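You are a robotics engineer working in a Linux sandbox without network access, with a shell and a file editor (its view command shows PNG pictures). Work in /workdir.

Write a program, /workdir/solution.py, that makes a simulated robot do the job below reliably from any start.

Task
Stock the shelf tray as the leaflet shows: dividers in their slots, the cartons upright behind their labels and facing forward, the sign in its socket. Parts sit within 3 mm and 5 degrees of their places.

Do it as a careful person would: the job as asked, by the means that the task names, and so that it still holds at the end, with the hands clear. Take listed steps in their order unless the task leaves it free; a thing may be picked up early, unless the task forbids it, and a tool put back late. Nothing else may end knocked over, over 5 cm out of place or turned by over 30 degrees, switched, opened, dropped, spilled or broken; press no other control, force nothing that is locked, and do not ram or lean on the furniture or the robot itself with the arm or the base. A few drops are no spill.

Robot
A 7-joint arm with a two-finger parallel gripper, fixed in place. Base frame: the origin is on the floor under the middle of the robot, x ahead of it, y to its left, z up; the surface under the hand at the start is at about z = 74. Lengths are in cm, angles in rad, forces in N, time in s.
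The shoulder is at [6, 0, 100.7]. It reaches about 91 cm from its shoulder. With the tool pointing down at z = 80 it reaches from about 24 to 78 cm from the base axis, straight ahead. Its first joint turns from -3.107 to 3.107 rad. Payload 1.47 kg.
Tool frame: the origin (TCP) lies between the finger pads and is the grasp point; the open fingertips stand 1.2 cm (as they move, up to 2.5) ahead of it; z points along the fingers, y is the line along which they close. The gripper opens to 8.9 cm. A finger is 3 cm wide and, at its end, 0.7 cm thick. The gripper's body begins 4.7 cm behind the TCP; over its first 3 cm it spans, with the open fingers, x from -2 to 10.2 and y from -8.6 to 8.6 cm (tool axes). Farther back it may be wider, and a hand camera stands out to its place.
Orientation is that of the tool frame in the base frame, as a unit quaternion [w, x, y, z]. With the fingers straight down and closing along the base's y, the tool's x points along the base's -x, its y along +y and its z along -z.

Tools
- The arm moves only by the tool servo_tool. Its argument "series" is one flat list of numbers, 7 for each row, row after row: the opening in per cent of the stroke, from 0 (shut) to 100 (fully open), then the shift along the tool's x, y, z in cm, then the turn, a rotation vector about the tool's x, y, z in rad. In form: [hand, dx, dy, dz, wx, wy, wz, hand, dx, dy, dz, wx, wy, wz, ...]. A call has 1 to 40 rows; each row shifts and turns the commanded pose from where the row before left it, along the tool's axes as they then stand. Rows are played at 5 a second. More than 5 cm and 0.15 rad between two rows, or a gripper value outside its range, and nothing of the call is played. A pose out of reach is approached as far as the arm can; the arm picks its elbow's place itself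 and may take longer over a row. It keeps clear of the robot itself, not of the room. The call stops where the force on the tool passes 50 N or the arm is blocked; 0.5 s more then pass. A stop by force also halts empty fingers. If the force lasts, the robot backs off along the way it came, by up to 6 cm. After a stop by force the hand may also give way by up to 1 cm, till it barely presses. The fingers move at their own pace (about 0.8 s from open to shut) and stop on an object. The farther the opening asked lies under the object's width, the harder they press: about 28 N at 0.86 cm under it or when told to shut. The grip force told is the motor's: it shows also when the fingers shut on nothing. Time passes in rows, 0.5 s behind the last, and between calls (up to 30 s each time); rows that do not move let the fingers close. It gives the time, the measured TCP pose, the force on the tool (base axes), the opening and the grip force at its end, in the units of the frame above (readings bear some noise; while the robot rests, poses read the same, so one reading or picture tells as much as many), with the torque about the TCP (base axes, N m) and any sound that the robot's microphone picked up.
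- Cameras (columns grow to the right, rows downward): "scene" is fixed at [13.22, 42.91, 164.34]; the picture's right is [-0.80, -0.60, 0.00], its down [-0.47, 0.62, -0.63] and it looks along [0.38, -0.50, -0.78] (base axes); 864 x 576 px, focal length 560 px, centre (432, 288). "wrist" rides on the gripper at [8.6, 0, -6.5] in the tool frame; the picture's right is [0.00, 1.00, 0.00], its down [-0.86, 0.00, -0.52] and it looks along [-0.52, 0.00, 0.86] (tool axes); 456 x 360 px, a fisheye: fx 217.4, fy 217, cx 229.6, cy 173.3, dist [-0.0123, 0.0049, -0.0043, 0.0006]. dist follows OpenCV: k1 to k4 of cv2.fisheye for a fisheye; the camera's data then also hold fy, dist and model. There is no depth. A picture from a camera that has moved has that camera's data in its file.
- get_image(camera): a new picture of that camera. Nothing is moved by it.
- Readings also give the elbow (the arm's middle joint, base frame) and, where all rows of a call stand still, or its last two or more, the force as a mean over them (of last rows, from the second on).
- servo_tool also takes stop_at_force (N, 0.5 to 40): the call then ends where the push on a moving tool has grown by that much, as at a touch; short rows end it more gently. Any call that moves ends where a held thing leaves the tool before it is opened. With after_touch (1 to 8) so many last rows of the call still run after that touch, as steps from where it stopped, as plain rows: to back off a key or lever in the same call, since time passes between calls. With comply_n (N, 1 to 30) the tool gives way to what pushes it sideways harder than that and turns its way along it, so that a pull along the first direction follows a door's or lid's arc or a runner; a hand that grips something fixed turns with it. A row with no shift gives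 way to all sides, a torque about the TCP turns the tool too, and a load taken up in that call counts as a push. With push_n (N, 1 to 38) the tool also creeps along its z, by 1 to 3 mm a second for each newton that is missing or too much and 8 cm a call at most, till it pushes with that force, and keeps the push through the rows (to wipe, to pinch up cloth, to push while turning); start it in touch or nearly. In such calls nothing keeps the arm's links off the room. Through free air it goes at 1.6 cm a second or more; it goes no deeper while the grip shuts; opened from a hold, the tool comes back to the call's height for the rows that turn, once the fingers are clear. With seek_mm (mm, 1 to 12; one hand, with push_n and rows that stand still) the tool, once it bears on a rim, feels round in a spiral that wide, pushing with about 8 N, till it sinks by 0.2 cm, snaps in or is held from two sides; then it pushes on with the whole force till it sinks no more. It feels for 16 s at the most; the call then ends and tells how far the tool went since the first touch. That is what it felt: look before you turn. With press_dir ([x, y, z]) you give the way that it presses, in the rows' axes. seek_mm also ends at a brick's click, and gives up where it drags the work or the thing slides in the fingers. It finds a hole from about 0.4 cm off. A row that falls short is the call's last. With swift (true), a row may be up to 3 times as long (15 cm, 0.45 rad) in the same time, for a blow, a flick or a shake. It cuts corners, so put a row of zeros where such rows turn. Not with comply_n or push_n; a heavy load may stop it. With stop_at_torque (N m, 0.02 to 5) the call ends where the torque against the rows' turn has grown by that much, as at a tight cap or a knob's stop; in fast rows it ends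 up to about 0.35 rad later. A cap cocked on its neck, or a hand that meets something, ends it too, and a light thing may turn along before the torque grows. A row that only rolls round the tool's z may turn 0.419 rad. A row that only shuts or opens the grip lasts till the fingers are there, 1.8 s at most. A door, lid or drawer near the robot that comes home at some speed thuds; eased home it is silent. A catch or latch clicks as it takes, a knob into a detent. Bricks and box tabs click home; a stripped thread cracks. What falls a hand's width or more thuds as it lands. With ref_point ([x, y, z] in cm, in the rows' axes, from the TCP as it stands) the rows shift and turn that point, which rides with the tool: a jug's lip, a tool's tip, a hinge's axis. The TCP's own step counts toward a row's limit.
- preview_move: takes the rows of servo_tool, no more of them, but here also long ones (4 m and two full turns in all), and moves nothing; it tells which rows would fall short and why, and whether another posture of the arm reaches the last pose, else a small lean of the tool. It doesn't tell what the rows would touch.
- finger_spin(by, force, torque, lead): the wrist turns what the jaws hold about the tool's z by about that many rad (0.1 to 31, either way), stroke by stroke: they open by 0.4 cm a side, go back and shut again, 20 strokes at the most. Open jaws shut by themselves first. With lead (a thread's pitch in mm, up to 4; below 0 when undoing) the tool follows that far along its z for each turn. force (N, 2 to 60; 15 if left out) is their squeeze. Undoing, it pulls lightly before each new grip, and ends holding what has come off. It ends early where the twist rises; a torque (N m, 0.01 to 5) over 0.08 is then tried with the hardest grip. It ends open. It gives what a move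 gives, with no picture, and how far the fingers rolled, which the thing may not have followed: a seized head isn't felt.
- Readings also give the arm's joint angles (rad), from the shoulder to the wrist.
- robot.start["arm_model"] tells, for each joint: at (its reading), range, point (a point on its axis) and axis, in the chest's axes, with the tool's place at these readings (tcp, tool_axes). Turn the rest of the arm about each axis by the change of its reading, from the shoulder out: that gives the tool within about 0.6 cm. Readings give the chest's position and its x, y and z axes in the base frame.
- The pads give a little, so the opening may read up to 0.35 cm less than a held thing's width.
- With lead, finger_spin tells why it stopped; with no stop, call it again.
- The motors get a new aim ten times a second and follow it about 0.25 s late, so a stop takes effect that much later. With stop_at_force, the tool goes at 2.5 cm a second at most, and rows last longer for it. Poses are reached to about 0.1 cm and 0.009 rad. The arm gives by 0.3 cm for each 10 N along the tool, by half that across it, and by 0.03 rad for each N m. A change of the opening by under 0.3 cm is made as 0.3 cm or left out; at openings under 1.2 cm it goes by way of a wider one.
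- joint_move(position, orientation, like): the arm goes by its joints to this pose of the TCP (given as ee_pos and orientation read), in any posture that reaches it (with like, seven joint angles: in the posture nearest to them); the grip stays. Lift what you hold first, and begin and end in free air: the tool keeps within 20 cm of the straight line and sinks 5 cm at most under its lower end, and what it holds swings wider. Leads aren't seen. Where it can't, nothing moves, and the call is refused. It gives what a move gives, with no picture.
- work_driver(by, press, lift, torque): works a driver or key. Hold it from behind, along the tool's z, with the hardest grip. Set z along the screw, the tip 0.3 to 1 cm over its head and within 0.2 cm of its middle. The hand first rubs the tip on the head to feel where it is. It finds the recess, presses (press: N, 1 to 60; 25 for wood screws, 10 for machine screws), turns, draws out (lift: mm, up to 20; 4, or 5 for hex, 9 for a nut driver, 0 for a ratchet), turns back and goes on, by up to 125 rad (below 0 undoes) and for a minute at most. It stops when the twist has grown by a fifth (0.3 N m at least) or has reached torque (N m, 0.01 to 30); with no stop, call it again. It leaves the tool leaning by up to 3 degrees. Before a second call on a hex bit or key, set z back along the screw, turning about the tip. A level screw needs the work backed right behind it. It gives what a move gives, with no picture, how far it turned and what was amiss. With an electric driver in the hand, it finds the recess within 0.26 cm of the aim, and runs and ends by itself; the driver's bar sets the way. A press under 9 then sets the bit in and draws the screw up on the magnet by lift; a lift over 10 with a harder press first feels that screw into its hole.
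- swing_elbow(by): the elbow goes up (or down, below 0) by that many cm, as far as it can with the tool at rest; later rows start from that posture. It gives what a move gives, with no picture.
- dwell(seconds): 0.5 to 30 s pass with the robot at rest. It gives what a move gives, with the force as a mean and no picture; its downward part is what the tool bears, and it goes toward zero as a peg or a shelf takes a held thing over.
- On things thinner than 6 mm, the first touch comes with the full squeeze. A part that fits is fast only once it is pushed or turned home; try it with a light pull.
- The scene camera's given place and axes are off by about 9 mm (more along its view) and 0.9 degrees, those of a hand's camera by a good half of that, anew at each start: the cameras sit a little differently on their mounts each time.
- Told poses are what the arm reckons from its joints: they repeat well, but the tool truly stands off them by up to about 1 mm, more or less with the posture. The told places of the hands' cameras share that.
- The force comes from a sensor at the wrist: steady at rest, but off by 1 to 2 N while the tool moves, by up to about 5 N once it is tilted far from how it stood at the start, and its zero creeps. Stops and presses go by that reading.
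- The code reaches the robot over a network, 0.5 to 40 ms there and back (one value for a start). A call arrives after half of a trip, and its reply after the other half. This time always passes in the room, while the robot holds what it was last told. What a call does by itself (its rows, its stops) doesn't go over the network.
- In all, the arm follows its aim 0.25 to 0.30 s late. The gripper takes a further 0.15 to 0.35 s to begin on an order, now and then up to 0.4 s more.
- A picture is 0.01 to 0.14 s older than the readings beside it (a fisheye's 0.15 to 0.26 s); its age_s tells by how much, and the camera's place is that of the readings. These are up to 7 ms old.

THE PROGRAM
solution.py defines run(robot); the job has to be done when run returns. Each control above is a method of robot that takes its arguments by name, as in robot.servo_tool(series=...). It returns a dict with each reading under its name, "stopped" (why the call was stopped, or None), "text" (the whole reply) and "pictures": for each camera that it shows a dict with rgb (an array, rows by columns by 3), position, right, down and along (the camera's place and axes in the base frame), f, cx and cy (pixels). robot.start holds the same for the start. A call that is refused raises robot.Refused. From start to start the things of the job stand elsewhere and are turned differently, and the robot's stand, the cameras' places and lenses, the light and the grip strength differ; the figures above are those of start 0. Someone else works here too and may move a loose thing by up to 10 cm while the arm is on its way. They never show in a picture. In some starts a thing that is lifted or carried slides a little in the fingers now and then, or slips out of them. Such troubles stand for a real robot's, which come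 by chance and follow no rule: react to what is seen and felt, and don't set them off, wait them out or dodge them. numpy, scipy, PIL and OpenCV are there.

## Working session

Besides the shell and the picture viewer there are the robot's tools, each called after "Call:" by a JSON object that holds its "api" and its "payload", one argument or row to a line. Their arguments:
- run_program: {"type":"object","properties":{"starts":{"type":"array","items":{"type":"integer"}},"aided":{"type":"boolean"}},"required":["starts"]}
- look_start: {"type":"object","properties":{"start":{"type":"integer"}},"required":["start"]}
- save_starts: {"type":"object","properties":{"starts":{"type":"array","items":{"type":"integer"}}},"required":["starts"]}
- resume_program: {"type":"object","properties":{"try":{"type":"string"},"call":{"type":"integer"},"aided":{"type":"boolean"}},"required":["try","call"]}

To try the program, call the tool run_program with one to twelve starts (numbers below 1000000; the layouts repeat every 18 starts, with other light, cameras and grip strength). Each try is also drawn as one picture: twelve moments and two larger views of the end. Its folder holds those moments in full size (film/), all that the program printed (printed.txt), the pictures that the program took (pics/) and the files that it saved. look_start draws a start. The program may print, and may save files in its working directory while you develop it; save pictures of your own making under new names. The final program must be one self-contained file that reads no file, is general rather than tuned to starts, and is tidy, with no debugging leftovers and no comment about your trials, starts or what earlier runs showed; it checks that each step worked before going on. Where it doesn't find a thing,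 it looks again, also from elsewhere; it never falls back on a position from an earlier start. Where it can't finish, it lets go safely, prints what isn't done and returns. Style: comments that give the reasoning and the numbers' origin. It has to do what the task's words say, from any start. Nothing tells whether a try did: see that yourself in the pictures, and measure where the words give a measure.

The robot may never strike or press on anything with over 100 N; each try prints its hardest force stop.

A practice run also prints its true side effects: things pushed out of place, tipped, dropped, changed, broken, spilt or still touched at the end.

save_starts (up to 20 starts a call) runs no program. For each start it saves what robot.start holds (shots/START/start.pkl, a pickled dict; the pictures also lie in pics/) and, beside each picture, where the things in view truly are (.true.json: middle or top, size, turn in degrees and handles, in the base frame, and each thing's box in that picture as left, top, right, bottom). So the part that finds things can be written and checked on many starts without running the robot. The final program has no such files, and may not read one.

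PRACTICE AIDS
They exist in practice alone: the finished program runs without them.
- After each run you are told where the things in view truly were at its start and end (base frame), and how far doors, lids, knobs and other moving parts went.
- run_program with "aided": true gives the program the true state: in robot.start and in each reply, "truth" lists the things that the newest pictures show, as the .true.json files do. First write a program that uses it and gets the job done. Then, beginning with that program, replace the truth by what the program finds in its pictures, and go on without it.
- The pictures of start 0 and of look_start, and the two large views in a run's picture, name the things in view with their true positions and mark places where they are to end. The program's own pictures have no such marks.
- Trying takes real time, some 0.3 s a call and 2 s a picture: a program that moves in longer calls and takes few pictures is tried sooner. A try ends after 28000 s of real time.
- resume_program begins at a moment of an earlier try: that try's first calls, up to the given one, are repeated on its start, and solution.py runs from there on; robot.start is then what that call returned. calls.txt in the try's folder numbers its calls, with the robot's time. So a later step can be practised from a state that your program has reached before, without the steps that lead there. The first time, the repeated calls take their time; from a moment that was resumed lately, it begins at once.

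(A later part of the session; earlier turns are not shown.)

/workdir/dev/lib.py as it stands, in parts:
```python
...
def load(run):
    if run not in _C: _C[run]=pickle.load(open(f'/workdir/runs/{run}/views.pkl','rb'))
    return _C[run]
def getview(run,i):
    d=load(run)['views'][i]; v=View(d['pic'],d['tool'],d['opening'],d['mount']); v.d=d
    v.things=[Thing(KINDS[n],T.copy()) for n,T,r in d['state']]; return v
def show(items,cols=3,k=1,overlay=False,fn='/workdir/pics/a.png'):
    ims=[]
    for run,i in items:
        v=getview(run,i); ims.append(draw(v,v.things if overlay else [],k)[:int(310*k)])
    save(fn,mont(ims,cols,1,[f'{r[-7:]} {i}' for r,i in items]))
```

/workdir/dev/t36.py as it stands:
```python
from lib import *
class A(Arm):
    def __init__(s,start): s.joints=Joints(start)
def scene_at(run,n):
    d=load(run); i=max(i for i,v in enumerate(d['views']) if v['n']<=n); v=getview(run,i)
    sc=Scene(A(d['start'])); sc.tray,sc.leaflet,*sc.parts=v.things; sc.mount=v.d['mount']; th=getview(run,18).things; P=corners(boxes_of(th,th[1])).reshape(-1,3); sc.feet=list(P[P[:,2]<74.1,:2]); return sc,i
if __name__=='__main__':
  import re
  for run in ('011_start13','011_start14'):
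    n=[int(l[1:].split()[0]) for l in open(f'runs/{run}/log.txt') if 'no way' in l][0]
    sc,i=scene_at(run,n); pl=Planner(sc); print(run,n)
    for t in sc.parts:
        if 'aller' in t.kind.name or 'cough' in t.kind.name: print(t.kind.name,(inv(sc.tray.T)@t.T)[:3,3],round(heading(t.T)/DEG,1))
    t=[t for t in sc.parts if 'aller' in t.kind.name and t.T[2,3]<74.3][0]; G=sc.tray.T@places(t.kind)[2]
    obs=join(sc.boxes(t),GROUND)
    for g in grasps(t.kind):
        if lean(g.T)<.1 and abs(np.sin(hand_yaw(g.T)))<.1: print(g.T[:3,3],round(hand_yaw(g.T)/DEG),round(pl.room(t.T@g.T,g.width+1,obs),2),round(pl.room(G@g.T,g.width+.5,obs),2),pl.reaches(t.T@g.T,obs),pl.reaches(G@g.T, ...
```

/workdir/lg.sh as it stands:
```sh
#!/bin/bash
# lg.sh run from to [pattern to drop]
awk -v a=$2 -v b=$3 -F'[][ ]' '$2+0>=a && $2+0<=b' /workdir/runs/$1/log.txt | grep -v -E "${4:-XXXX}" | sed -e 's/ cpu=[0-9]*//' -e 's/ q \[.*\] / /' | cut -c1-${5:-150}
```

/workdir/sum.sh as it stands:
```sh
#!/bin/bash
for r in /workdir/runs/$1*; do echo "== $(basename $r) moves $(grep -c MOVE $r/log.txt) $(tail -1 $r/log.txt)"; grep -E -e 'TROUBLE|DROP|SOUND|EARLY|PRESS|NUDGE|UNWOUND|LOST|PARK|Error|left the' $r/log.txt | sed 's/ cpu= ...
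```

Call:
{"api": "run_program", "payload": {
  "starts": [120,121,122,123,124,125,126,127],
  "aided": true
}}

```text
start 120: the program ran to its end; ended at 1539 s after 829 calls; force stops 0; side effects: none; picture: runs/019_start120/film.png
truly, at the start (base frame, cm): shelf divider middle [37.8, 25.5, 77.0], turned -101.0 degrees; shelf divider middle [38.5, 31.1, 77.0], turned -91.0 degrees; shelf divider middle [38.5, 35.7, 77.0], turned -90.0 degrees; shelf divider middle [38.8, -16.2, 77.0], turned -103.0 degrees; shelf divider middle [38.6, -21.7, 77.0], turned -89.0 degrees; multivitamin carton middle [59.9, -17.8, 79.5], turned 88.0 degrees; multivitamin carton middle [51.2, 31.6, 79.5], turned -86.0 degrees; multivitamin carton middle [70.9, 44.7, 79.5], turned -57.0 degrees; ascorbic acid carton middle [58.7, 44.6, 79.7], turned -54.0 degrees; ascorbic acid carton middle [59.2, -29.0, 79.7], turned -6.0 degrees; ascorbic acid carton middle [51.7, -14.7, 79.7], turned -110.0 degrees; cough syrup carton middle [44.1, 40.9, 79.3], turned 12.0 degrees; cough syrup carton middle [70.5, -30.3, 79.3], turned -108.0 degrees; cough syrup carton middle [48.6, -39.2, 79.3], turned 8.0 degrees; allergy syrup carton middle [67.5, 34.5, 79.3], turned -116.0 degrees; allergy syrup carton middle [49.5, -30.5, 79.3], turned -97.0 degrees
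truly, at the end (base frame, cm): shelf divider middle [51.1, 17.7, 77.6], turned -90.0 degrees; shelf divider middle [51.1, 11.4, 77.6], turned 90.0 degrees; shelf divider middle [51.1, 5.0, 77.6], turned 90.0 degrees; shelf divider middle [51.0, -1.5, 77.6], turned 90.0 degrees; shelf divider middle [51.1, -7.8, 77.6], turned 90.0 degrees; multivitamin carton middle [46.0, 14.5, 80.1], turned -90.0 degrees; multivitamin carton middle [56.1, 14.6, 80.1], turned -90.0 degrees; multivitamin carton middle [51.0, 14.6, 80.1], turned -90.0 degrees; ascorbic acid carton middle [51.1, 8.2, 80.3], turned -90.0 degrees; ascorbic acid carton middle [56.1, 8.1, 80.3], turned -90.0 degrees; ascorbic acid carton middle [46.0, 8.2, 80.3], turned -90.0 degrees; cough syrup carton middle [56.0, 1.7, 79.9], turned -90.0 degrees; cough syrup carton middle [51.0, 1.8, 79.9], turned -90.0 degrees; cough syrup carton middle [46.1, 1.7, 79.9], turned -90.0 degrees; allergy syrup carton middle [51.0, -4.6, 79.9], turned -90.0 degrees; allergy syrup carton middle [46.1, -4.6, 79.9], turned -90.0 degrees
dropped on purpose
dropped on purpose
dropped on purpose
dropped on purpose
dropped on purpose

start 121: the program ran to its end; ended at 2086 s after 1108 calls; force stops 0; side effects: none; picture: runs/019_start121/film.png
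truly, at the start (base frame, cm): shelf divider middle [39.2, 18.9, 77.0], turned -78.0 degrees; shelf divider middle [36.3, 25.5, 77.0], turned -94.0 degrees; shelf divider middle [36.9, 32.0, 77.0], turned -80.0 degrees; shelf divider middle [42.3, -18.0, 77.0], turned -91.0 degrees; shelf divider middle [35.7, -25.9, 77.0], turned -73.0 degrees; multivitamin carton middle [59.4, -21.0, 79.5], turned 109.0 degrees; multivitamin carton middle [53.0, 21.7, 79.5], turned -86.0 degrees; multivitamin carton middle [72.4, 37.5, 79.5], turned -7.0 degrees; ascorbic acid carton middle [48.6, 39.2, 79.7], turned -51.0 degrees; ascorbic acid carton middle [67.5, -31.5, 79.7], turned -9.0 degrees; ascorbic acid carton middle [51.7, -23.8, 79.7], turned -100.0 degrees; cough syrup carton middle [51.6, 29.2, 79.3], turned -5.0 degrees; cough syrup carton middle [66.5, -41.0, 79.3], turned -74.0 degrees; cough syrup carton middle [51.7, -41.7, 79.3], turned -161.0 degrees; allergy syrup carton middle [57.2, 36.8, 79.3], turned -135.0 degrees; allergy syrup carton middle [53.5, -33.7, 79.3], turned -112.0 degrees
truly, at the end (base frame, cm): shelf divider middle [51.1, 6.4, 77.6], turned -90.0 degrees; shelf divider middle [51.1, -6.4, 77.6], turned 90.0 degrees; shelf divider middle [51.0, 0.0, 77.6], turned -90.0 degrees; shelf divider middle [51.1, 12.8, 77.6], turned 90.0 degrees; shelf divider middle [51.1, -12.8, 77.6], turned 90.0 degrees; multivitamin carton middle [56.0, 9.6, 80.1], turned -90.0 degrees; multivitamin carton middle [46.1, 9.5, 80.1], turned -90.0 degrees; multivitamin carton middle [51.0, 9.5, 80.1], turned -90.0 degrees; ascorbic acid carton middle [56.0, 3.2, 80.3], turned -90.0 degrees; ascorbic acid carton middle [51.1, 3.1, 80.3], turned -90.0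 degrees; ascorbic acid carton middle [46.1, 3.2, 80.3], turned -90.0 degrees; cough syrup carton middle [56.0, -3.2, 79.9], turned -90.0 degrees; cough syrup carton middle [50.9, -3.2, 79.9], turned -90.0 degrees; cough syrup carton middle [46.1, -3.3, 79.9], turned -90.0 degrees; allergy syrup carton middle [46.1, -9.7, 79.9], turned -90.0 degrees; allergy syrup carton middle [56.0, -9.7, 79.9], turned -90.0 degrees
dropped on purpose
the fingers met something on their way to the divider
the fingers met something on their way to the divider
the fingers met something on their way to the divider
dropped on purpose
dropped on purpose
dropped on purpose

start 122: the program ran to its end; ended at 4441 s after 1961 calls; force stops 0; side effects: st sign on the floor; picture: runs/019_start122/film.png
truly, at the start (base frame, cm): shelf divider middle [40.4, 7.7, 77.0], turned -89.0 degrees; shelf divider middle [36.9, 12.6, 77.0], turned -94.0 degrees; shelf divider middle [38.7, 25.6, 77.0], turned -110.0 degrees; shelf divider middle [36.4, -28.8, 77.0], turned -82.0 degrees; shelf divider middle [36.5, -33.9, 77.0], turned -97.0 degrees; multivitamin carton middle [60.1, -29.4, 79.5], turned 106.0 degrees; multivitamin carton middle [53.1, 9.9, 79.5], turned -81.0 degrees; multivitamin carton middle [73.6, 27.1, 79.5], turned -76.0 degrees; ascorbic acid carton middle [38.1, 33.6, 79.7], turned -43.0 degrees; ascorbic acid carton middle [69.8, -39.8, 79.7], turned 27.0 degrees; ascorbic acid carton middle [52.5, -31.5, 79.7], turned -86.0 degrees; cough syrup carton middle [52.8, 21.3, 79.3], turned 23.0 degrees; cough syrup carton middle [68.7, -49.8, 79.3], turned -101.0 degrees; cough syrup carton middle [54.2, -50.2, 79.3], turned 160.0 degrees; allergy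 syrup carton middle [67.0, 14.5, 79.3], turned -96.0 degrees; allergy syrup carton middle [46.0, -42.1, 79.3], turned -121.0 degrees
truly, at the end (base frame, cm): shelf divider middle [51.0, 2.8, 77.6], turned -90.0 degrees; shelf divider middle [55.0, -35.1, 77.0], turned 0.0 degrees; shelf divider middle [50.9, -22.8, 77.6], turned 90.0 degrees; shelf divider middle [51.1, -10.0, 77.6], turned -90.0 degrees; shelf divider middle [51.1, -3.6, 77.6], turned -90.0 degrees; multivitamin carton middle [45.9, -0.4, 80.1], turned -90.0 degrees; multivitamin carton middle [56.0, -0.5, 80.1], turned -90.0 degrees; multivitamin carton middle [50.9, -0.5, 80.1], turned -90.0 degrees; ascorbic acid carton middle [46.0, -6.8, 80.3], turned -90.0 degrees; ascorbic acid carton middle [50.9, -6.8, 80.3], turned -90.0 degrees; ascorbic acid carton middle [56.0, -6.8, 80.3], turned -90.0 degrees; cough syrup carton middle [56.0, -13.2, 79.9], turned -90.0 degrees; cough syrup carton middle [50.9, -13.2, 79.9], turned -90.0 degrees; cough syrup carton middle [46.0, -13.3, 79.9], turned -90.0 degrees; allergy syrup carton middle [46.0, -19.5, 79.9], turned -90.0 degrees; allergy syrup carton middle [56.0, -19.7, 79.9], turned -90.0 degrees
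dropped on purpose
dropped on purpose
the divider is not between the fingers
no way was found to place a divider
no way was found to place a divider
no way was found to place a divider
the arm stopped: stopped in row 5: the held thing left the tool; the commanded pose is now the measured one
dropped on purpose
dropped on purpose
dropped on purpose
the arm stopped: stopped in row 20: the held thing left the tool; the commanded pose is now the measured one
dropped on purpose
a sign was not found
a sign was not found
a sign was not found
a sign was not found
a sign was not found
Not done: 1 x divider not in place.
Not done: 1 x sign not in place.

start 123: the program ran to its end; ended at 2316 s after 1186 calls; force stops 0; side effects: none; picture: runs/019_start123/film.png
truly, at the start (base frame, cm): shelf divider middle [36.5, 14.0, 77.0], turned -77.0 degrees; shelf divider middle [40.8, 21.8, 77.0], turned -93.0 degrees; shelf divider middle [38.1, 30.2, 77.0], turned -97.0 degrees; shelf divider middle [35.9, -26.3, 77.0], turned -91.0 degrees; shelf divider middle [35.5, -33.1, 77.0], turned -85.0 degrees; multivitamin carton middle [59.9, -27.3, 79.5], turned 75.0 degrees; multivitamin carton middle [52.8, 14.4, 79.5], turned -85.0 degrees; multivitamin carton middle [67.4, 37.1, 79.5], turned -60.0 degrees; ascorbic acid carton middle [52.7, 34.3, 79.7], turned -41.0 degrees; ascorbic acid carton middle [67.9, -33.9, 79.7], turned -25.0 degrees; ascorbic acid carton middle [51.3, -26.0, 79.7], turned -90.0 degrees; cough syrup carton middle [53.2, 24.2, 79.3], turned 6.0 degrees; cough syrup carton middle [68.4, -44.8, 79.3], turned -82.0 degrees; cough syrup carton middle [60.1, -43.8, 79.3], turned -162.0 degrees; allergy syrup carton middle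 [66.4, 25.2, 79.3], turned -116.0 degrees; allergy syrup carton middle [49.7, -37.6, 79.3], turned -103.0 degrees
truly, at the end (base frame, cm): shelf divider middle [51.0, -17.8, 77.6], turned -90.0 degrees; shelf divider middle [51.1, 1.4, 77.6], turned 90.0 degrees; shelf divider middle [51.0, -11.4, 77.6], turned -90.0 degrees; shelf divider middle [50.9, -5.0, 77.6], turned -90.0 degrees; shelf divider middle [51.0, 7.7, 77.6], turned -90.0 degrees; multivitamin carton middle [51.0, 4.6, 80.1], turned -90.0 degrees; multivitamin carton middle [56.0, 4.5, 80.1], turned -90.0 degrees; multivitamin carton middle [46.0, 4.6, 80.1], turned -90.0 degrees; ascorbic acid carton middle [56.0, -1.9, 80.3], turned -90.0 degrees; ascorbic acid carton middle [51.0, -1.9, 80.3], turned -90.0 degrees; ascorbic acid carton middle [46.1, -1.9, 80.3], turned -90.0 degrees; cough syrup carton middle [55.9, -8.2, 79.9], turned -90.0 degrees; cough syrup carton middle [51.0, -8.3, 79.9], turned -90.0 degrees; cough syrup carton middle [46.0, -8.3, 79.9], turned -90.0 degrees; allergy syrup carton middle [46.1, -14.7, 79.9], turned -90.0 degrees; allergy syrup carton middle [51.0, -14.6, 79.9], turned -90.0 degrees
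dropped on purpose
dropped on purpose
dropped on purpose
dropped on purpose
dropped on purpose
dropped on purpose

start 124: the program ran to its end; ended at 2438 s after 1219 calls; force stops 0; side effects: none; picture: runs/019_start124/film.png
truly, at the start (base frame, cm): shelf divider middle [36.3, 17.0, 77.0], turned -92.0 degrees; shelf divider middle [37.8, 21.4, 77.0], turned -87.0 degrees; shelf divider middle [35.1, 26.3, 77.0], turned -80.0 degrees; shelf divider middle [36.6, -23.3, 77.0], turned -95.0 degrees; shelf divider middle [38.1, -29.3, 77.0], turned -80.0 degrees; multivitamin carton middle [63.3, -28.8, 79.5], turned 104.0 degrees; multivitamin carton middle [50.7, 17.6, 79.5], turned -92.0 degrees; multivitamin carton middle [63.1, 40.2, 79.5], turned 71.0 degrees; ascorbic acid carton middle [45.1, 36.0, 79.7], turned 83.0 degrees; ascorbic acid carton middle [64.0, -35.6, 79.7], turned -3.0 degrees; ascorbic acid carton middle [54.3, -29.1, 79.7], turned -129.0 degrees; cough syrup carton middle [53.2, 27.2, 79.3], turned -4.0 degrees; cough syrup carton middle [61.5, -44.9, 79.3], turned -129.0 degrees; cough syrup carton middle [50.6, -49.4, 79.3], turned 172.0 degrees; allergy syrup carton middle [60.6, 27.1, 79.3], turned -101.0 degrees; allergy syrup carton middle [45.8, -40.6, 79.3], turned -109.0 degrees
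truly, at the end (base frame, cm): shelf divider middle [51.1, -11.4, 77.6], turned 90.0 degrees; shelf divider middle [51.0, -17.9, 77.6], turned -90.0 degrees; shelf divider middle [51.0, 7.8, 77.6], turned -90.0 degrees; shelf divider middle [51.0, 1.4, 77.6], turned 90.0 degrees; shelf divider middle [50.9, -5.0, 77.6], turned -90.0 degrees; multivitamin carton middle [51.0, 4.5, 80.1], turned -90.0 degrees; multivitamin carton middle [56.0, 4.6, 80.1], turned -90.0 degrees; multivitamin carton middle [46.1, 4.8, 80.1], turned -87.0 degrees; ascorbic acid carton middle [56.0, -1.7, 80.3], turned -90.0 degrees; ascorbic acid carton middle [51.0, -1.8, 80.3], turned -90.0 degrees; ascorbic acid carton middle [45.8, -1.8, 80.3], turned -88.0 degrees; cough syrup carton middle [46.1, -8.2, 79.9], turned -90.0 degrees; cough syrup carton middle [50.9, -8.2, 79.9], turned -90.0 degrees; cough syrup carton middle [55.9, -8.2, 79.9], turned -90.0 degrees; allergy syrup carton middle [51.0, -14.6, 79.9], turned -90.0 degrees; allergy syrup carton middle [56.0, -14.6, 79.9], turned -90.0 degrees
dropped on purpose
dropped on purpose
dropped on purpose
dropped on purpose
dropped on purpose

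start 125: the program ran to its end; ended at 2491 s after 1285 calls; force stops 0; side effects: none; picture: runs/019_start125/film.png
truly, at the start (base frame, cm): shelf divider middle [44.2, 12.8, 77.0], turned -91.0 degrees; shelf divider middle [40.8, 20.6, 77.0], turned -102.0 degrees; shelf divider middle [42.4, 26.3, 77.0], turned -86.0 degrees; shelf divider middle [45.2, -25.3, 77.0], turned -104.0 degrees; shelf divider middle [53.3, -31.4, 77.0], turned -90.0 degrees; multivitamin carton middle [68.1, -28.6, 79.5], turned 102.0 degrees; multivitamin carton middle [57.1, 16.7, 79.5], turned -89.0 degrees; multivitamin carton middle [64.4, 33.7, 79.5], turned 165.0 degrees; ascorbic acid carton middle [48.3, 32.2, 79.7], turned -156.0 degrees; ascorbic acid carton middle [65.6, -40.7, 79.7], turned 11.0 degrees; ascorbic acid carton middle [58.7, -25.9, 79.7], turned -100.0 degrees; cough syrup carton middle [57.3, 25.7, 79.3], turned -4.0 degrees; cough syrup carton middle [67.0, -47.9, 79.3], turned -105.0 degrees; cough syrup carton middle [56.8, -49.7, 79.3], turned -178.0 degrees; allergy syrup carton middle [73.1, 19.4, 79.3], turned -106.0 degrees; allergy syrup carton middle [55.4, -40.5, 79.3], turned -118.0 degrees
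truly, at the end (base frame, cm): shelf divider middle [56.1, -11.4, 77.6], turned -90.0 degrees; shelf divider middle [56.1, 1.4, 77.6], turned -90.0 degrees; shelf divider middle [56.0, 7.8, 77.6], turned 90.0 degrees; shelf divider middle [55.9, -5.0, 77.6], turned 90.0 degrees; shelf divider middle [56.0, -17.8, 77.6], turned -90.0 degrees; multivitamin carton middle [56.0, 4.6, 80.1], turned -90.0 degrees; multivitamin carton middle [50.9, 4.6, 80.1], turned -90.0 degrees; multivitamin carton middle [61.0, 4.6, 80.1], turned -90.0 degrees; ascorbic acid carton middle [51.0, -1.8, 80.3], turned -90.0 degrees; ascorbic acid carton middle [56.0, -1.8, 80.3], turned -90.0 degrees; ascorbic acid carton middle [61.0, -1.8, 80.3], turned -90.0 degrees; cough syrup carton middle [60.9, -8.1, 79.9], turned -90.0 degrees; cough syrup carton middle [56.1, -8.2, 79.9], turned -90.0 degrees; cough syrup carton middle [51.2, -8.1, 79.9], turned -90.0 degrees; allergy syrup carton middle [56.0, -14.6, 79.9], turned -90.0 degrees; allergy syrup carton middle [61.0, -14.6, 79.9], turned -90.0 degrees
dropped on purpose
dropped on purpose
dropped on purpose
dropped on purpose
dropped on purpose
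dropped on purpose

start 126: the program ran to its end; ended at 2395 s after 1204 calls; force stops 0; side effects: none; picture: runs/019_start126/film.png
truly, at the start (base frame, cm): shelf divider middle [40.4, 10.6, 77.0], turned -101.0 degrees; shelf divider middle [45.4, 17.0, 77.0], turned -94.0 degrees; shelf divider middle [42.7, 24.5, 77.0], turned -83.0 degrees; shelf divider middle [39.9, -32.7, 77.0], turned -89.0 degrees; shelf divider middle [43.5, -36.1, 77.0], turned -91.0 degrees; multivitamin carton middle [68.1, -32.7, 79.5], turned 103.0 degrees; multivitamin carton middle [57.5, 11.7, 79.5], turned -87.0 degrees; multivitamin carton middle [66.6, 28.5, 79.5], turned -169.0 degrees; ascorbic acid carton middle [56.6, 35.4, 79.7], turned -47.0 degrees; ascorbic acid carton middle [68.0, -42.2, 79.7], turned -25.0 degrees; ascorbic acid carton middle [57.6, -30.6, 79.7], turned -106.0 degrees; cough syrup carton middle [56.3, 22.6, 79.3], turned 5.0 degrees; cough syrup carton middle [64.6, -49.6, 79.3], turned -95.0 degrees; cough syrup carton middle [52.1, -49.1, 79.3], turned 164.0 degrees; allergy syrup carton middle [73.4, 22.4, 79.3], turned -89.0 degrees; allergy syrup carton middle [50.9, -41.0, 79.3], turned -170.0 degrees
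truly, at the end (base frame, cm): shelf divider middle [56.0, -3.6, 77.6], turned -90.0 degrees; shelf divider middle [56.0, -10.0, 77.6], turned 90.0 degrees; shelf divider middle [56.1, 2.8, 77.6], turned 90.0 degrees; shelf divider middle [56.1, -22.8, 77.6], turned 90.0 degrees; shelf divider middle [56.1, -16.4, 77.6], turned 90.0 degrees; multivitamin carton middle [68.1, -32.7, 79.5], turned 103.0 degrees; multivitamin carton middle [54.0, -0.7, 78.1], turned -90.0 degrees; multivitamin carton middle [45.0, 15.0, 79.5], turned 60.0 degrees; ascorbic acid carton middle [50.9, -6.9, 80.3], turned -90.0 degrees; ascorbic acid carton middle [55.9, -6.9, 80.3], turned -89.0 degrees; ascorbic acid carton middle [61.0, -6.8, 80.3], turned -90.0 degrees; cough syrup carton middle [60.9, -13.3, 79.9], turned -90.0 degrees; cough syrup carton middle [56.0, -13.2, 79.9], turned -90.0 degrees; cough syrup carton middle [51.1, -13.2, 79.9], turned -90.0 degrees; allergy syrup carton middle [56.0, -19.6, 79.9], turned -90.0 degrees; allergy syrup carton middle [61.0, -19.6, 79.9], turned -90.0 degrees
dropped on purpose
dropped on purpose
dropped on purpose
the multivitamin carton is not where it was
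dropped on purpose
dropped on purpose
no way was found to place a multivitamin carton
no way was found to place a multivitamin carton
dropped on purpose
Not done: 3 x multivitamin carton not in place.

start 127: the program ran to its end; ended at 2417 s after 1230 calls; force stops 0; side effects: none; picture: runs/019_start127/film.png
truly, at the start (base frame, cm): shelf divider middle [35.6, 31.9, 77.0], turned -82.0 degrees; shelf divider middle [38.5, 36.1, 77.0], turned -91.0 degrees; shelf divider middle [37.1, 43.5, 77.0], turned -102.0 degrees; shelf divider middle [36.9, -9.9, 77.0], turned -99.0 degrees; shelf divider middle [35.5, -17.5, 77.0], turned -79.0 degrees; multivitamin carton middle [60.4, -12.4, 79.5], turned 47.0 degrees; multivitamin carton middle [51.0, 29.3, 79.5], turned -81.0 degrees; multivitamin carton middle [72.0, 43.4, 79.5], turned -95.0 degrees; ascorbic acid carton middle [53.2, 50.2, 79.7], turned -59.0 degrees; ascorbic acid carton middle [60.5, -22.4, 79.7], turned 9.0 degrees; ascorbic acid carton middle [51.4, -11.5, 79.7], turned -102.0 degrees; cough syrup carton middle [51.7, 40.4, 79.3], turned 17.0 degrees; cough syrup carton middle [69.6, -25.8, 79.3], turned -82.0 degrees; cough syrup carton middle [60.4, -34.1, 79.3], turned -162.0 degrees; allergy syrup carton middle [67.0, 36.0, 79.3], turned -116.0 degrees; allergy syrup carton middle [51.8, -23.6, 79.3], turned 7.0 degrees
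truly, at the end (base frame, cm): shelf divider middle [51.0, -2.8, 77.6], turned -90.0 degrees; shelf divider middle [51.0, 22.8, 77.6], turned 90.0 degrees; shelf divider middle [51.0, 16.4, 77.6], turned 90.0 degrees; shelf divider middle [51.0, 9.9, 77.6], turned -90.0 degrees; shelf divider middle [51.1, 3.5, 77.6], turned 90.0 degrees; multivitamin carton middle [46.0, 19.6, 80.1], turned -89.0 degrees; multivitamin carton middle [56.0, 19.5, 80.1], turned -90.0 degrees; multivitamin carton middle [51.0, 19.5, 80.1], turned -90.0 degrees; ascorbic acid carton middle [51.0, 13.2, 80.3], turned -90.0 degrees; ascorbic acid carton middle [56.0, 13.0, 80.3], turned -90.0 degrees; ascorbic acid carton middle [46.0, 13.2, 80.3], turned -90.0 degrees; cough syrup carton middle [55.9, 6.7, 79.9], turned -90.0 degrees; cough syrup carton middle [50.9, 6.7, 79.9], turned -90.0 degrees; cough syrup carton middle [46.1, 6.8, 79.9], turned -90.0 degrees; allergy syrup carton middle [50.9, 0.3, 79.9], turned -90.0 degrees; allergy syrup carton middle [46.0, 0.4, 79.9], turned -90.0 degrees
the arm stopped: stopped in row 9: the held thing left the tool; the commanded pose is now the measured one
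the arm stopped: stopped in row 6: the held thing left the tool; the commanded pose is now the measured one
dropped on purpose
dropped on purpose
dropped on purpose
dropped on purpose
the arm stopped: stopped in row 6: the held thing left the tool; the commanded pose is now the measured one
dropped on purpose
```

```bash
cd /workdir; for s in 121 122 126; do echo == $s; grep -E 'TROUBLE|DROP|LOST|PARK' runs/019_start$s/log.txt | sed 's/ cpu=[0-9]*//; s/ t=[0-9]*//' | cut -c1-175 | head -22; done
```

```text
== 121
[129] DROP at row 15 of 24 (50.30,-4.87,89.89 y-0.3 l0.2)
[130] TROUBLE dropped on purpose ['0.88']
[130] LOST divider (50.25,-4.78,84.66 y-0.2 l0.1)
[192] MOVE divider (49.51,2.65,76.02 y178.7 l10.3) -> PARK(40.00,25.00,74.00 y150.0 l0.0) cost 2.73 open 1.9 grasp (-0.00,-0.00,6.09 y180.0 l0.0)
[200] TROUBLE the fingers met something on their way to the divider ['0.89']
[246] MOVE divider (49.51,2.66,76.02 y178.7 l10.3) -> PARK(40.00,25.00,74.00 y-180.0 l0.0) cost 3.92 open 2.2 grasp (4.00,-0.00,5.39 y180.0 l0.0)
[254] TROUBLE the fingers met something on their way to the divider ['0.88']
[300] MOVE divider (49.53,2.64,76.02 y178.7 l10.3) -> PARK(40.00,25.00,74.00 y150.0 l0.0) cost 4.73 open 1.9 grasp (-0.00,-0.00,6.09 y180.0 l0.0)
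[308] TROUBLE the fingers met something on their way to the divider ['0.80']
[354] MOVE divider (49.52,2.64,76.02 y178.7 l10.3) -> PARK(40.00,25.00,74.00 y-180.0 l0.0) cost 5.69 open 1.9 grasp (2.64,-0.00,5.88 y180.0 l36.0)
[416] DROP at row 7 of 21 (33.97,-22.08,90.70 y11.8 l12.1)
[417] TROUBLE dropped on purpose ['0.82']
[417] LOST divider (33.79,-22.17,84.66 y11.6 l0.1)
[476] MOVE divider (37.44,-26.03,74.61 y168.0 l88.8) -> PARK(34.50,-25.00,74.60 y-90.0 l90.0) cost 1.33 open 8.2 grasp (-0.28,-2.32,3.00 y-24.0 l90.0)
[515] MOVE divider (34.53,-24.99,74.60 y-89.9 l90.0) -> PARK(40.50,-25.00,82.20 y-180.0 l90.0) cost 3.85 open 8.2 grasp (-0.40,-2.25,3.00 y-36.0 l90.0)
[552] MOVE divider (40.47,-24.80,82.20 y180.0 l90.0) -> PARK(37.50,-25.00,74.00 y0.0 l0.0) cost 2.80 open 3.4 grasp (-0.81,0.00,5.03 y0.0 l48.0)
[770] DROP at row 9 of 26 (51.12,-38.48,98.70 y24.8 l0.1)
[771] TROUBLE dropped on purpose ['0.96']
[771] LOST cough syrup carton (51.21,-38.47,88.72 y-65.2 l0.1)
[845] MOVE cough syrup carton (50.80,-40.18,76.51 y106.7 l89.2) -> PARK(45.00,-25.00,74.00 y0.0 l0.0) cost 5.41 open 6.9 grasp (0.67,0.00,9.61 y-0.0 l48.0)
[991] DROP at row 13 of 47 (35.72,-34.39,104.40 y-68.2 l0.2)
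[992] TROUBLE dropped on purpose ['0.94']
== 122
[71] DROP at row 6 of 20 (40.18,-22.41,88.10 y6.1 l12.0)
[72] TROUBLE dropped on purpose ['0.75']
[72] LOST divider (39.98,-22.43,82.67 y6.1 l0.1)
[196] DROP at row 17 of 23 (50.78,-16.37,88.86 y-0.1 l0.2)
[197] TROUBLE dropped on purpose ['0.80']
[197] LOST divider (50.88,-16.36,83.56 y-0.1 l0.1)
[256] MOVE divider (49.42,-14.14,76.66 y17.2 l87.8) -> PARK(40.00,14.50,74.60 y-180.0 l90.0) cost 2.49 open 6.4 grasp (0.00,2.38,3.00 y180.0 l90.0)
[265] LOST divider (49.44,-14.14,76.64 y17.3 l88.2)
[267] TROUBLE the divider is not between the fingers ['0.98']
[350] TROUBLE no way was found to place a divider ['0.92']
[396] TROUBLE no way was found to place a divider ['0.83']
[442] TROUBLE no way was found to place a divider ['0.82']
[497] TROUBLE the arm stopped: stopped in row 5: the held thing left the tool; the commanded pose is now the measured one ['0.72']
[497] LOST multivitamin carton (53.21,10.01,81.48 y9.4 l0.3)
[635] DROP at row 13 of 20 (55.17,-11.90,99.36 y90.6 l0.4)
[636] TROUBLE dropped on purpose ['0.92']
[636] LOST ascorbic acid carton (55.17,-11.85,88.64 y0.6 l0.1)
[698] MOVE divider (48.99,-14.40,76.67 y17.8 l87.6) -> PARK(53.50,-37.60,74.60 y150.0 l90.0) cost 4.85 open 6.4 grasp (0.14,2.37,3.00 y168.0 l90.0)
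[736] MOVE divider (53.48,-37.55,74.60 y150.0 l90.0) -> PARK(57.60,-36.50,82.20 y-30.0 l90.0) cost 11.83 open 7.0 grasp (0.51,2.16,3.00 y132.0 l90.0)
[773] MOVE divider (57.63,-36.48,82.20 y-29.8 l90.0) -> PARK(55.00,-35.00,74.00 y90.0 l0.0) cost 6.37 open 3.4 grasp (2.81,-0.00,5.03 y-180.0 l48.0)
[807] MOVE ascorbic acid carton (59.00,-17.06,79.94 y178.6 l72.8) -> PARK(48.20,15.00,76.20 y-180.0 l90.0) cost 2.21 open 6.6 grasp (-1.70,0.00,7.11 y0.0 l72.0)
[816] DROP at row 33 of 53 (43.96,10.63,94.60 y17.5 l15.9)
== 126
[72] DROP at row 51 of 56 (55.94,2.87,86.84 y0.1 l0.3)
[73] TROUBLE dropped on purpose ['0.91']
[73] LOST divider (55.85,2.92,81.27 y-179.9 l0.3)
[171] DROP at row 52 of 55 (56.16,-16.46,86.03 y-0.5 l0.1)
[172] TROUBLE dropped on purpose ['0.84']
[172] LOST divider (56.00,-16.46,80.59 y179.5 l0.2)
[252] DROP at row 10 of 11 (60.91,-0.43,93.69 y-0.1 l0.3)
[253] TROUBLE dropped on purpose ['0.96']
[253] LOST multivitamin carton (60.94,-0.45,83.52 y-0.1 l0.2)
[405] TROUBLE the multivitamin carton is not where it was ['0.33']
[451] LOST multivitamin carton (56.65,-0.81,74.60 y4.4 l0.0)
[461] DROP at row 5 of 7 (61.07,-0.40,93.94 y0.2 l0.1)
[462] TROUBLE dropped on purpose ['0.92']
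[462] LOST multivitamin carton (61.03,-0.38,83.67 y0.2 l0.1)
[535] DROP at row 7 of 14 (53.89,-0.37,98.91 y0.0 l0.3)
[536] TROUBLE dropped on purpose ['0.49']
[536] LOST multivitamin carton (53.81,-0.36,88.63 y0.0 l0.2)
[583] LOST multivitamin carton (56.20,-0.65,74.60 y-179.9 l0.0)
[599] MOVE multivitamin carton (63.93,-0.34,79.94 y179.2 l70.8) -> PARK(40.24,17.75,76.25 y-30.0 l90.0) cost 2.46 open 6.7 grasp (-1.61,-0.00,6.53 y180.0 l60.0)
[640] MOVE multivitamin carton (40.22,17.83,76.25 y-30.1 l90.0) -> PARK(45.00,15.00,74.00 y150.0 l0.0) cost 4.08 open 6.7 grasp (-1.49,0.00,7.62 y180.0 l48.0)
[680] TROUBLE no way was found to place a multivitamin carton ['0.89']
[726] TROUBLE no way was found to place a multivitamin carton ['0.89']
```

```bash
cd /workdir/dev; cat > t54.py <<'EOF'
from t36 import *
def idx(run,n): return max(i for i,v in enumerate(load(run)['views']) if v['n']<=n)
items=[]
for run,ns in (('019_start121',(192,197)),('019_start122',(256,261,350)),('019_start126',(680,))):
    for n in ns: items.append((run,idx(run,n)))
show(items,3,1.3,True)
for run,i in items:
    v=getview(run,i); print(run,i)
    for t in v.things[2:]:
        if not t.upright: print('  ',t.kind.name,(t.T@t.kind.middle)[:3,3],t.T[:3,0],t.T[:3,2], [ (q['centre'],q['size']) for q in v.d['truth'] or [] if np.linalg.norm((t.T@t.kind.middle)[:3,3]-q['centre'])<3])
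EOF
python t54.py
```

```text
019_start121 49
019_start121 50
   divider [50.05  2.66 78.97] [-0.98  0.02  0.18] [0.18 0.   0.98] [([50.0, 2.7, 79.0], [1.2, 16.4, 6.0])]
019_start122 64
019_start122 65
   divider [ 50.29 -17.01  76.54] [ 0.94  0.29 -0.15] [ 0.29 -0.96 -0.04] [([50.3, -17.0, 76.6], [1.2, 16.4, 6.0])]
019_start122 88
   divider [ 50.47 -17.66  76.54] [ 0.95  0.27 -0.15] [ 0.27 -0.96 -0.04] [([50.5, -17.7, 76.6], [1.2, 16.4, 6.0])]
019_start126 176
   multivitamin carton [53.97 -0.6  78.07] [ 0.24 -0.02  0.97] [-0.97 -0.    0.24] [([54.0, -0.7, 78.1], [4.5, 4.5, 11.0])]
```

View /workdir/pics/a.png

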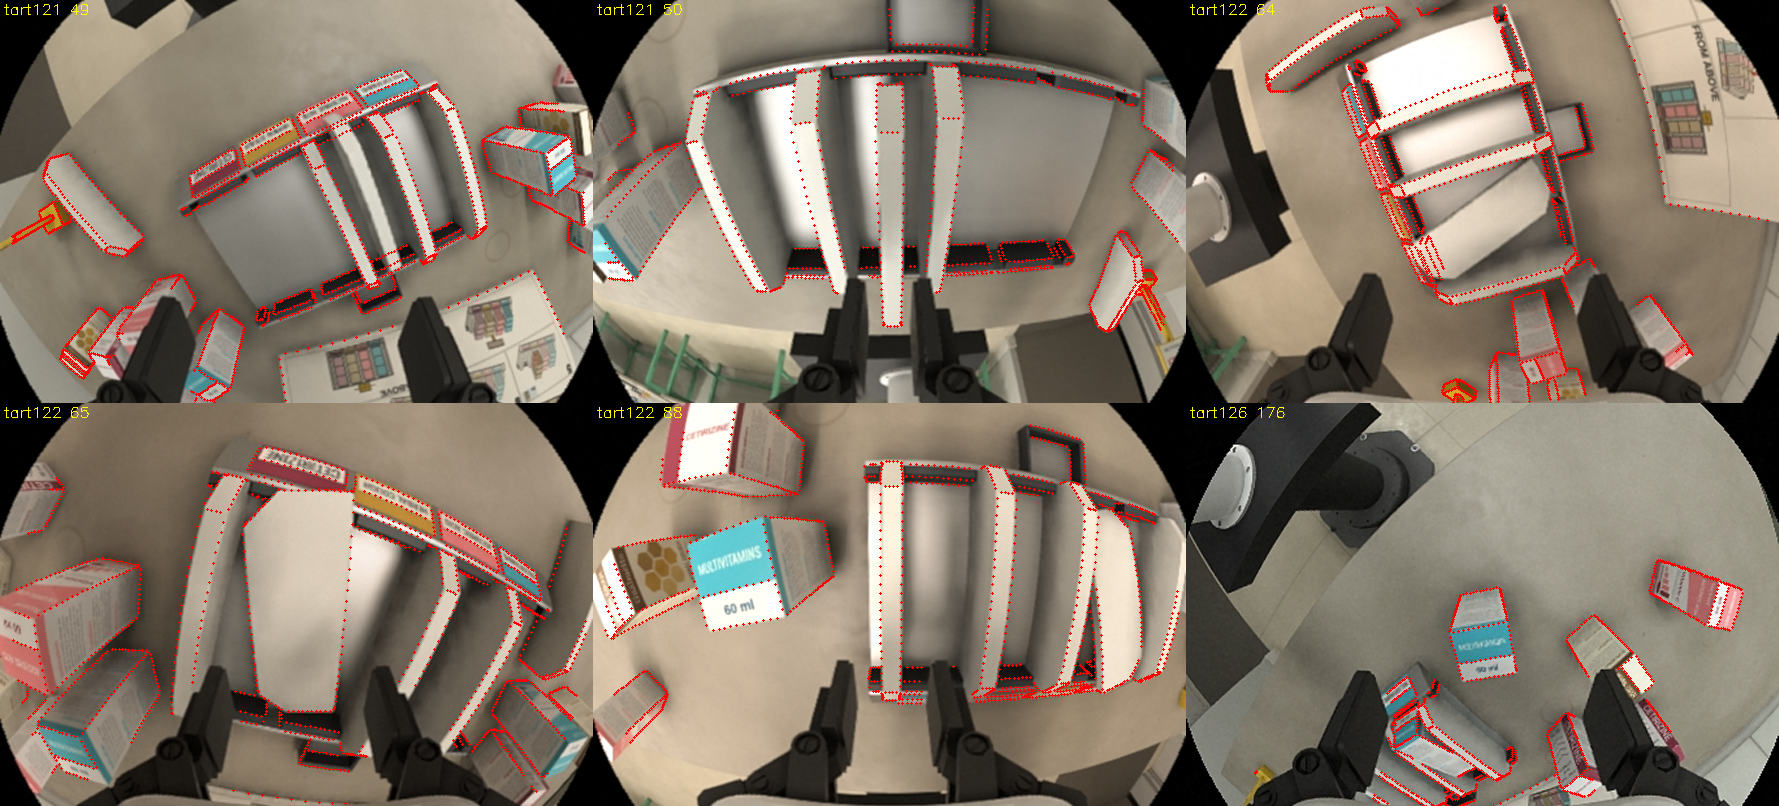

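```bash
cd /workdir; ./lg.sh 019_start121 193 200 XX 170;  ./lg.sh 019_start121 249 254 XX 170; ./lg.sh 019_start121 357 375 XX 170; echo; ./lg.sh 019_start122 257 267 XX 170; ./lg.sh 019_start122 701 712 XX 170; grep -E 'DROP|LOST sign' runs/019_start122/log.txt | tail -2
```

```text
[193 t=374]    servo 1  [47.73, -3.48, 96.04] f [0.1, 0.1, 0.3] g 1.82 0.0  
[194 t=383]    servo 40  [51.63, 2.79, 92.01] f [0.4, -0.2, 0.3] g 1.82 0.0  
[195 t=384]    servo 3  [51.58, 2.81, 87.96] f [0.0, -0.2, 0.3] g 1.82 0.2  
[197 t=385]   view 50
[197 t=385]   settle divid 0.95 (49.48,2.63,76.02 y178.6 l10.3) err[  0.01  -0.06  -0.03 179.6 ]
[198 t=386]    servo 3  [51.26, 2.78, 86.0] f [0.4, -0.2, 0.2] g 1.82 0.0  
[199 t=391]    servo 21 F [50.53, 2.7, 82.37] f [0.2, 0.1, 0.8] g 1.82 0.1 stopped in row 21: the force on the tool changed by as much as was ask 
[200 t=392]    servo 5  [51.59, 2.78, 88.23] f [0.2, 0.1, -0.3] g 1.82 0.1  
[200 t=392] TROUBLE the fingers met something on their way to the divider ['0.89']
[249 t=472]    servo 1  [47.66, 2.86, 87.98] f [0.1, -0.3, 0.2] g 2.21 0.1  
[251 t=473]   view 66
[251 t=473]   settle divid 0.88 (49.45,2.63,76.02 y178.6 l10.3) err[ -0.02  -0.06  -0.03 179.6 ]
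[252 t=474]    servo 3  [47.26, 2.88, 86.01] f [0.2, 0.3, 0.0] g 2.21 0.1  
[253 t=480]    servo 21 F [46.56, 2.89, 82.36] f [-0.2, 0.4, 1.3] g 2.21 0.1 stopped in row 21: the force on the tool changed by as much as was ask 
[254 t=481]    servo 5  [47.61, 2.84, 88.24] f [0.1, 0.3, 0.0] g 2.21 0.0  
[254 t=481] TROUBLE the fingers met something on their way to the divider ['0.88']
[358 t=650]   view 98
[358 t=650]   settle divid 0.91 (49.58,2.70,76.02 y178.8 l10.3) err[  0.12   0.02  -0.03 179.81]
[359 t=651]    servo 3  [45.47, 2.91, 87.69] f [-0.5, 0.1, 0.8] g 1.92 0.0  
[360 t=658]    servo 31 F [48.04, 2.81, 82.46] f [-0.5, 0.4, 0.4] g 1.92 0.0  
[361 t=659]    servo 1  [48.04, 2.82, 82.46] f [-0.4, 0.2, 0.5] g 1.22 18.3  
[362 t=664]    servo 18  [37.35, 25.05, 94.32] f [-0.2, 0.2, 0.0] g 1.22 18.5  
[363 t=665]    swing [37.33, 25.05, 94.28] [ 0.59 -0.45  0.22  2.71 -0.72  0.53  1.38] None
[365 t=666]   view 99
[366 t=667]    servo 1  [37.31, 25.04, 94.49] f [-0.2, 0.2, -0.1] g 1.22 18.1  
[367 t=675]    servo 39 F [37.3, 25.08, 83.9] f [0.1, 0.3, 0.3] g 1.22 18.2  
[368 t=676]    servo 1  [37.34, 25.08, 84.33] f [-0.1, 0.1, -0.2] g 1.22 17.9  
[369 t=677]    servo 1  [37.37, 24.95, 84.31] f [-0.1, 0.5, -0.3] g 1.22 18.4  
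[370 t=682]    servo 22 F [37.33, 25.01, 80.05] f [0.0, 0.7, 0.9] g 1.22 18.3 stopped in row 22: the force on the tool changed by as much as was ask 
[370 t=682]   lowered [-0.02 -0.04 -0.01]
[371 t=684]    servo 1  [37.22, 24.97, 80.05] f [0.2, 0.6, 0.6] g 3.39 0.0  
[372 t=686]    servo 8  [31.98, 24.98, 87.33] f [-0.4, 0.7, 0.7] g 3.39 0.0  
[374 t=687]   view 100
[374 t=687]   settle divid 0.97 (39.87,24.96,74.00 y-179.9 l0.0) err[   0.17   -0.04    0.   -179.93]
[375 t=693]    servo 27  [40.71, 22.44, 96.01] f [0.5, 0.4, 0.8] g 3.39 0.1  

[257 t=488]    servo 1  [51.61, -13.68, 96.0] f [0.2, -0.5, 0.2] g 6.39 0.0  
[258 t=497]    servo 40  [51.55, -16.48, 96.08] f [0.2, 0.4, 0.3] g 6.39 0.1  
[259 t=501]    servo 19  [51.59, -16.83, 84.99] f [0.9, 0.0, -0.1] g 6.39 0.1  
[261 t=502]   view 65
[261 t=502]   settle divid 0.89 (49.44,-14.10,76.66 y17.2 l87.8) err[  0.01   0.04  -0.06 107.2 ]
[262 t=503]    servo 3  [51.33, -16.79, 82.93] f [0.7, -0.1, 0.2] g 6.39 0.1  
[263 t=504]    servo 1  [51.27, -16.89, 82.96] f [0.6, -0.1, 0.0] g 6.39 0.0  
[264 t=509]    servo 21 F [50.66, -16.92, 79.03] f [0.3, 0.2, 0.2] g 6.39 0.0  
[265 t=511]    servo 1  [50.77, -16.96, 79.26] f [0.5, 0.9, 1.6] g 5.13 0.0 stopped in row 1: the held thing left the tool; the commanded pose is  
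[265 t=511] LOST divider (49.44,-14.14,76.64 y17.3 l88.2)
[266 t=512]    servo 1  [50.74, -16.97, 79.17] f [0.7, 0.0, 0.2] g 6.44 0.1  
[267 t=514]    servo 5  [51.78, -16.84, 85.11] f [0.2, 0.0, 0.2] g 6.44 0.0  
[267 t=514] TROUBLE the divider is not between the fingers ['0.98']
[701 t=1339]    servo 36  [52.36, -16.72, 84.5] f [0.6, 0.7, 0.3] g 6.39 0.1  
[702 t=1340]    swing [52.4, -16.71, 84.5] [-0.63  0.51  0.43  1.74 -0.36  1.31  2.77] None
[704 t=1342]   view 183
[704 t=1342]   settle divid 0.88 (48.98,-14.39,76.67 y18.0 l87.6) err[ -0.01   0.05  -0.06 107.96]
[705 t=1343]    servo 3  [51.67, -16.82, 82.62] f [0.5, 0.5, -0.2] g 6.39 0.0  
[706 t=1344]    servo 1  [51.75, -16.87, 82.61] f [0.7, 0.6, 0.0] g 6.39 0.1  
[707 t=1348]    servo 20 F [50.33, -17.18, 78.89] f [0.8, 1.0, 0.0] g 6.39 0.1  
[708 t=1349]    servo 1  [50.33, -17.18, 78.91] f [0.7, 1.2, 0.3] g 6.0 22.3  
[709 t=1358]    servo 40  [54.84, -34.91, 88.8] f [0.4, 0.7, 0.3] g 6.0 22.9  
[710 t=1360]    servo 4  [54.84, -34.99, 82.07] f [0.3, 0.9, -0.1] g 6.0 22.7  
[712 t=1361]   view 184
[1293 t=2547 cpu=282] DROP at row 5 of 44 (35.96,-46.87,103.94 y-68.0 l0.4)
[1294 t=2548 cpu=282] LOST sign (35.96,-46.91,88.30 y22.0 l0.3)
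```

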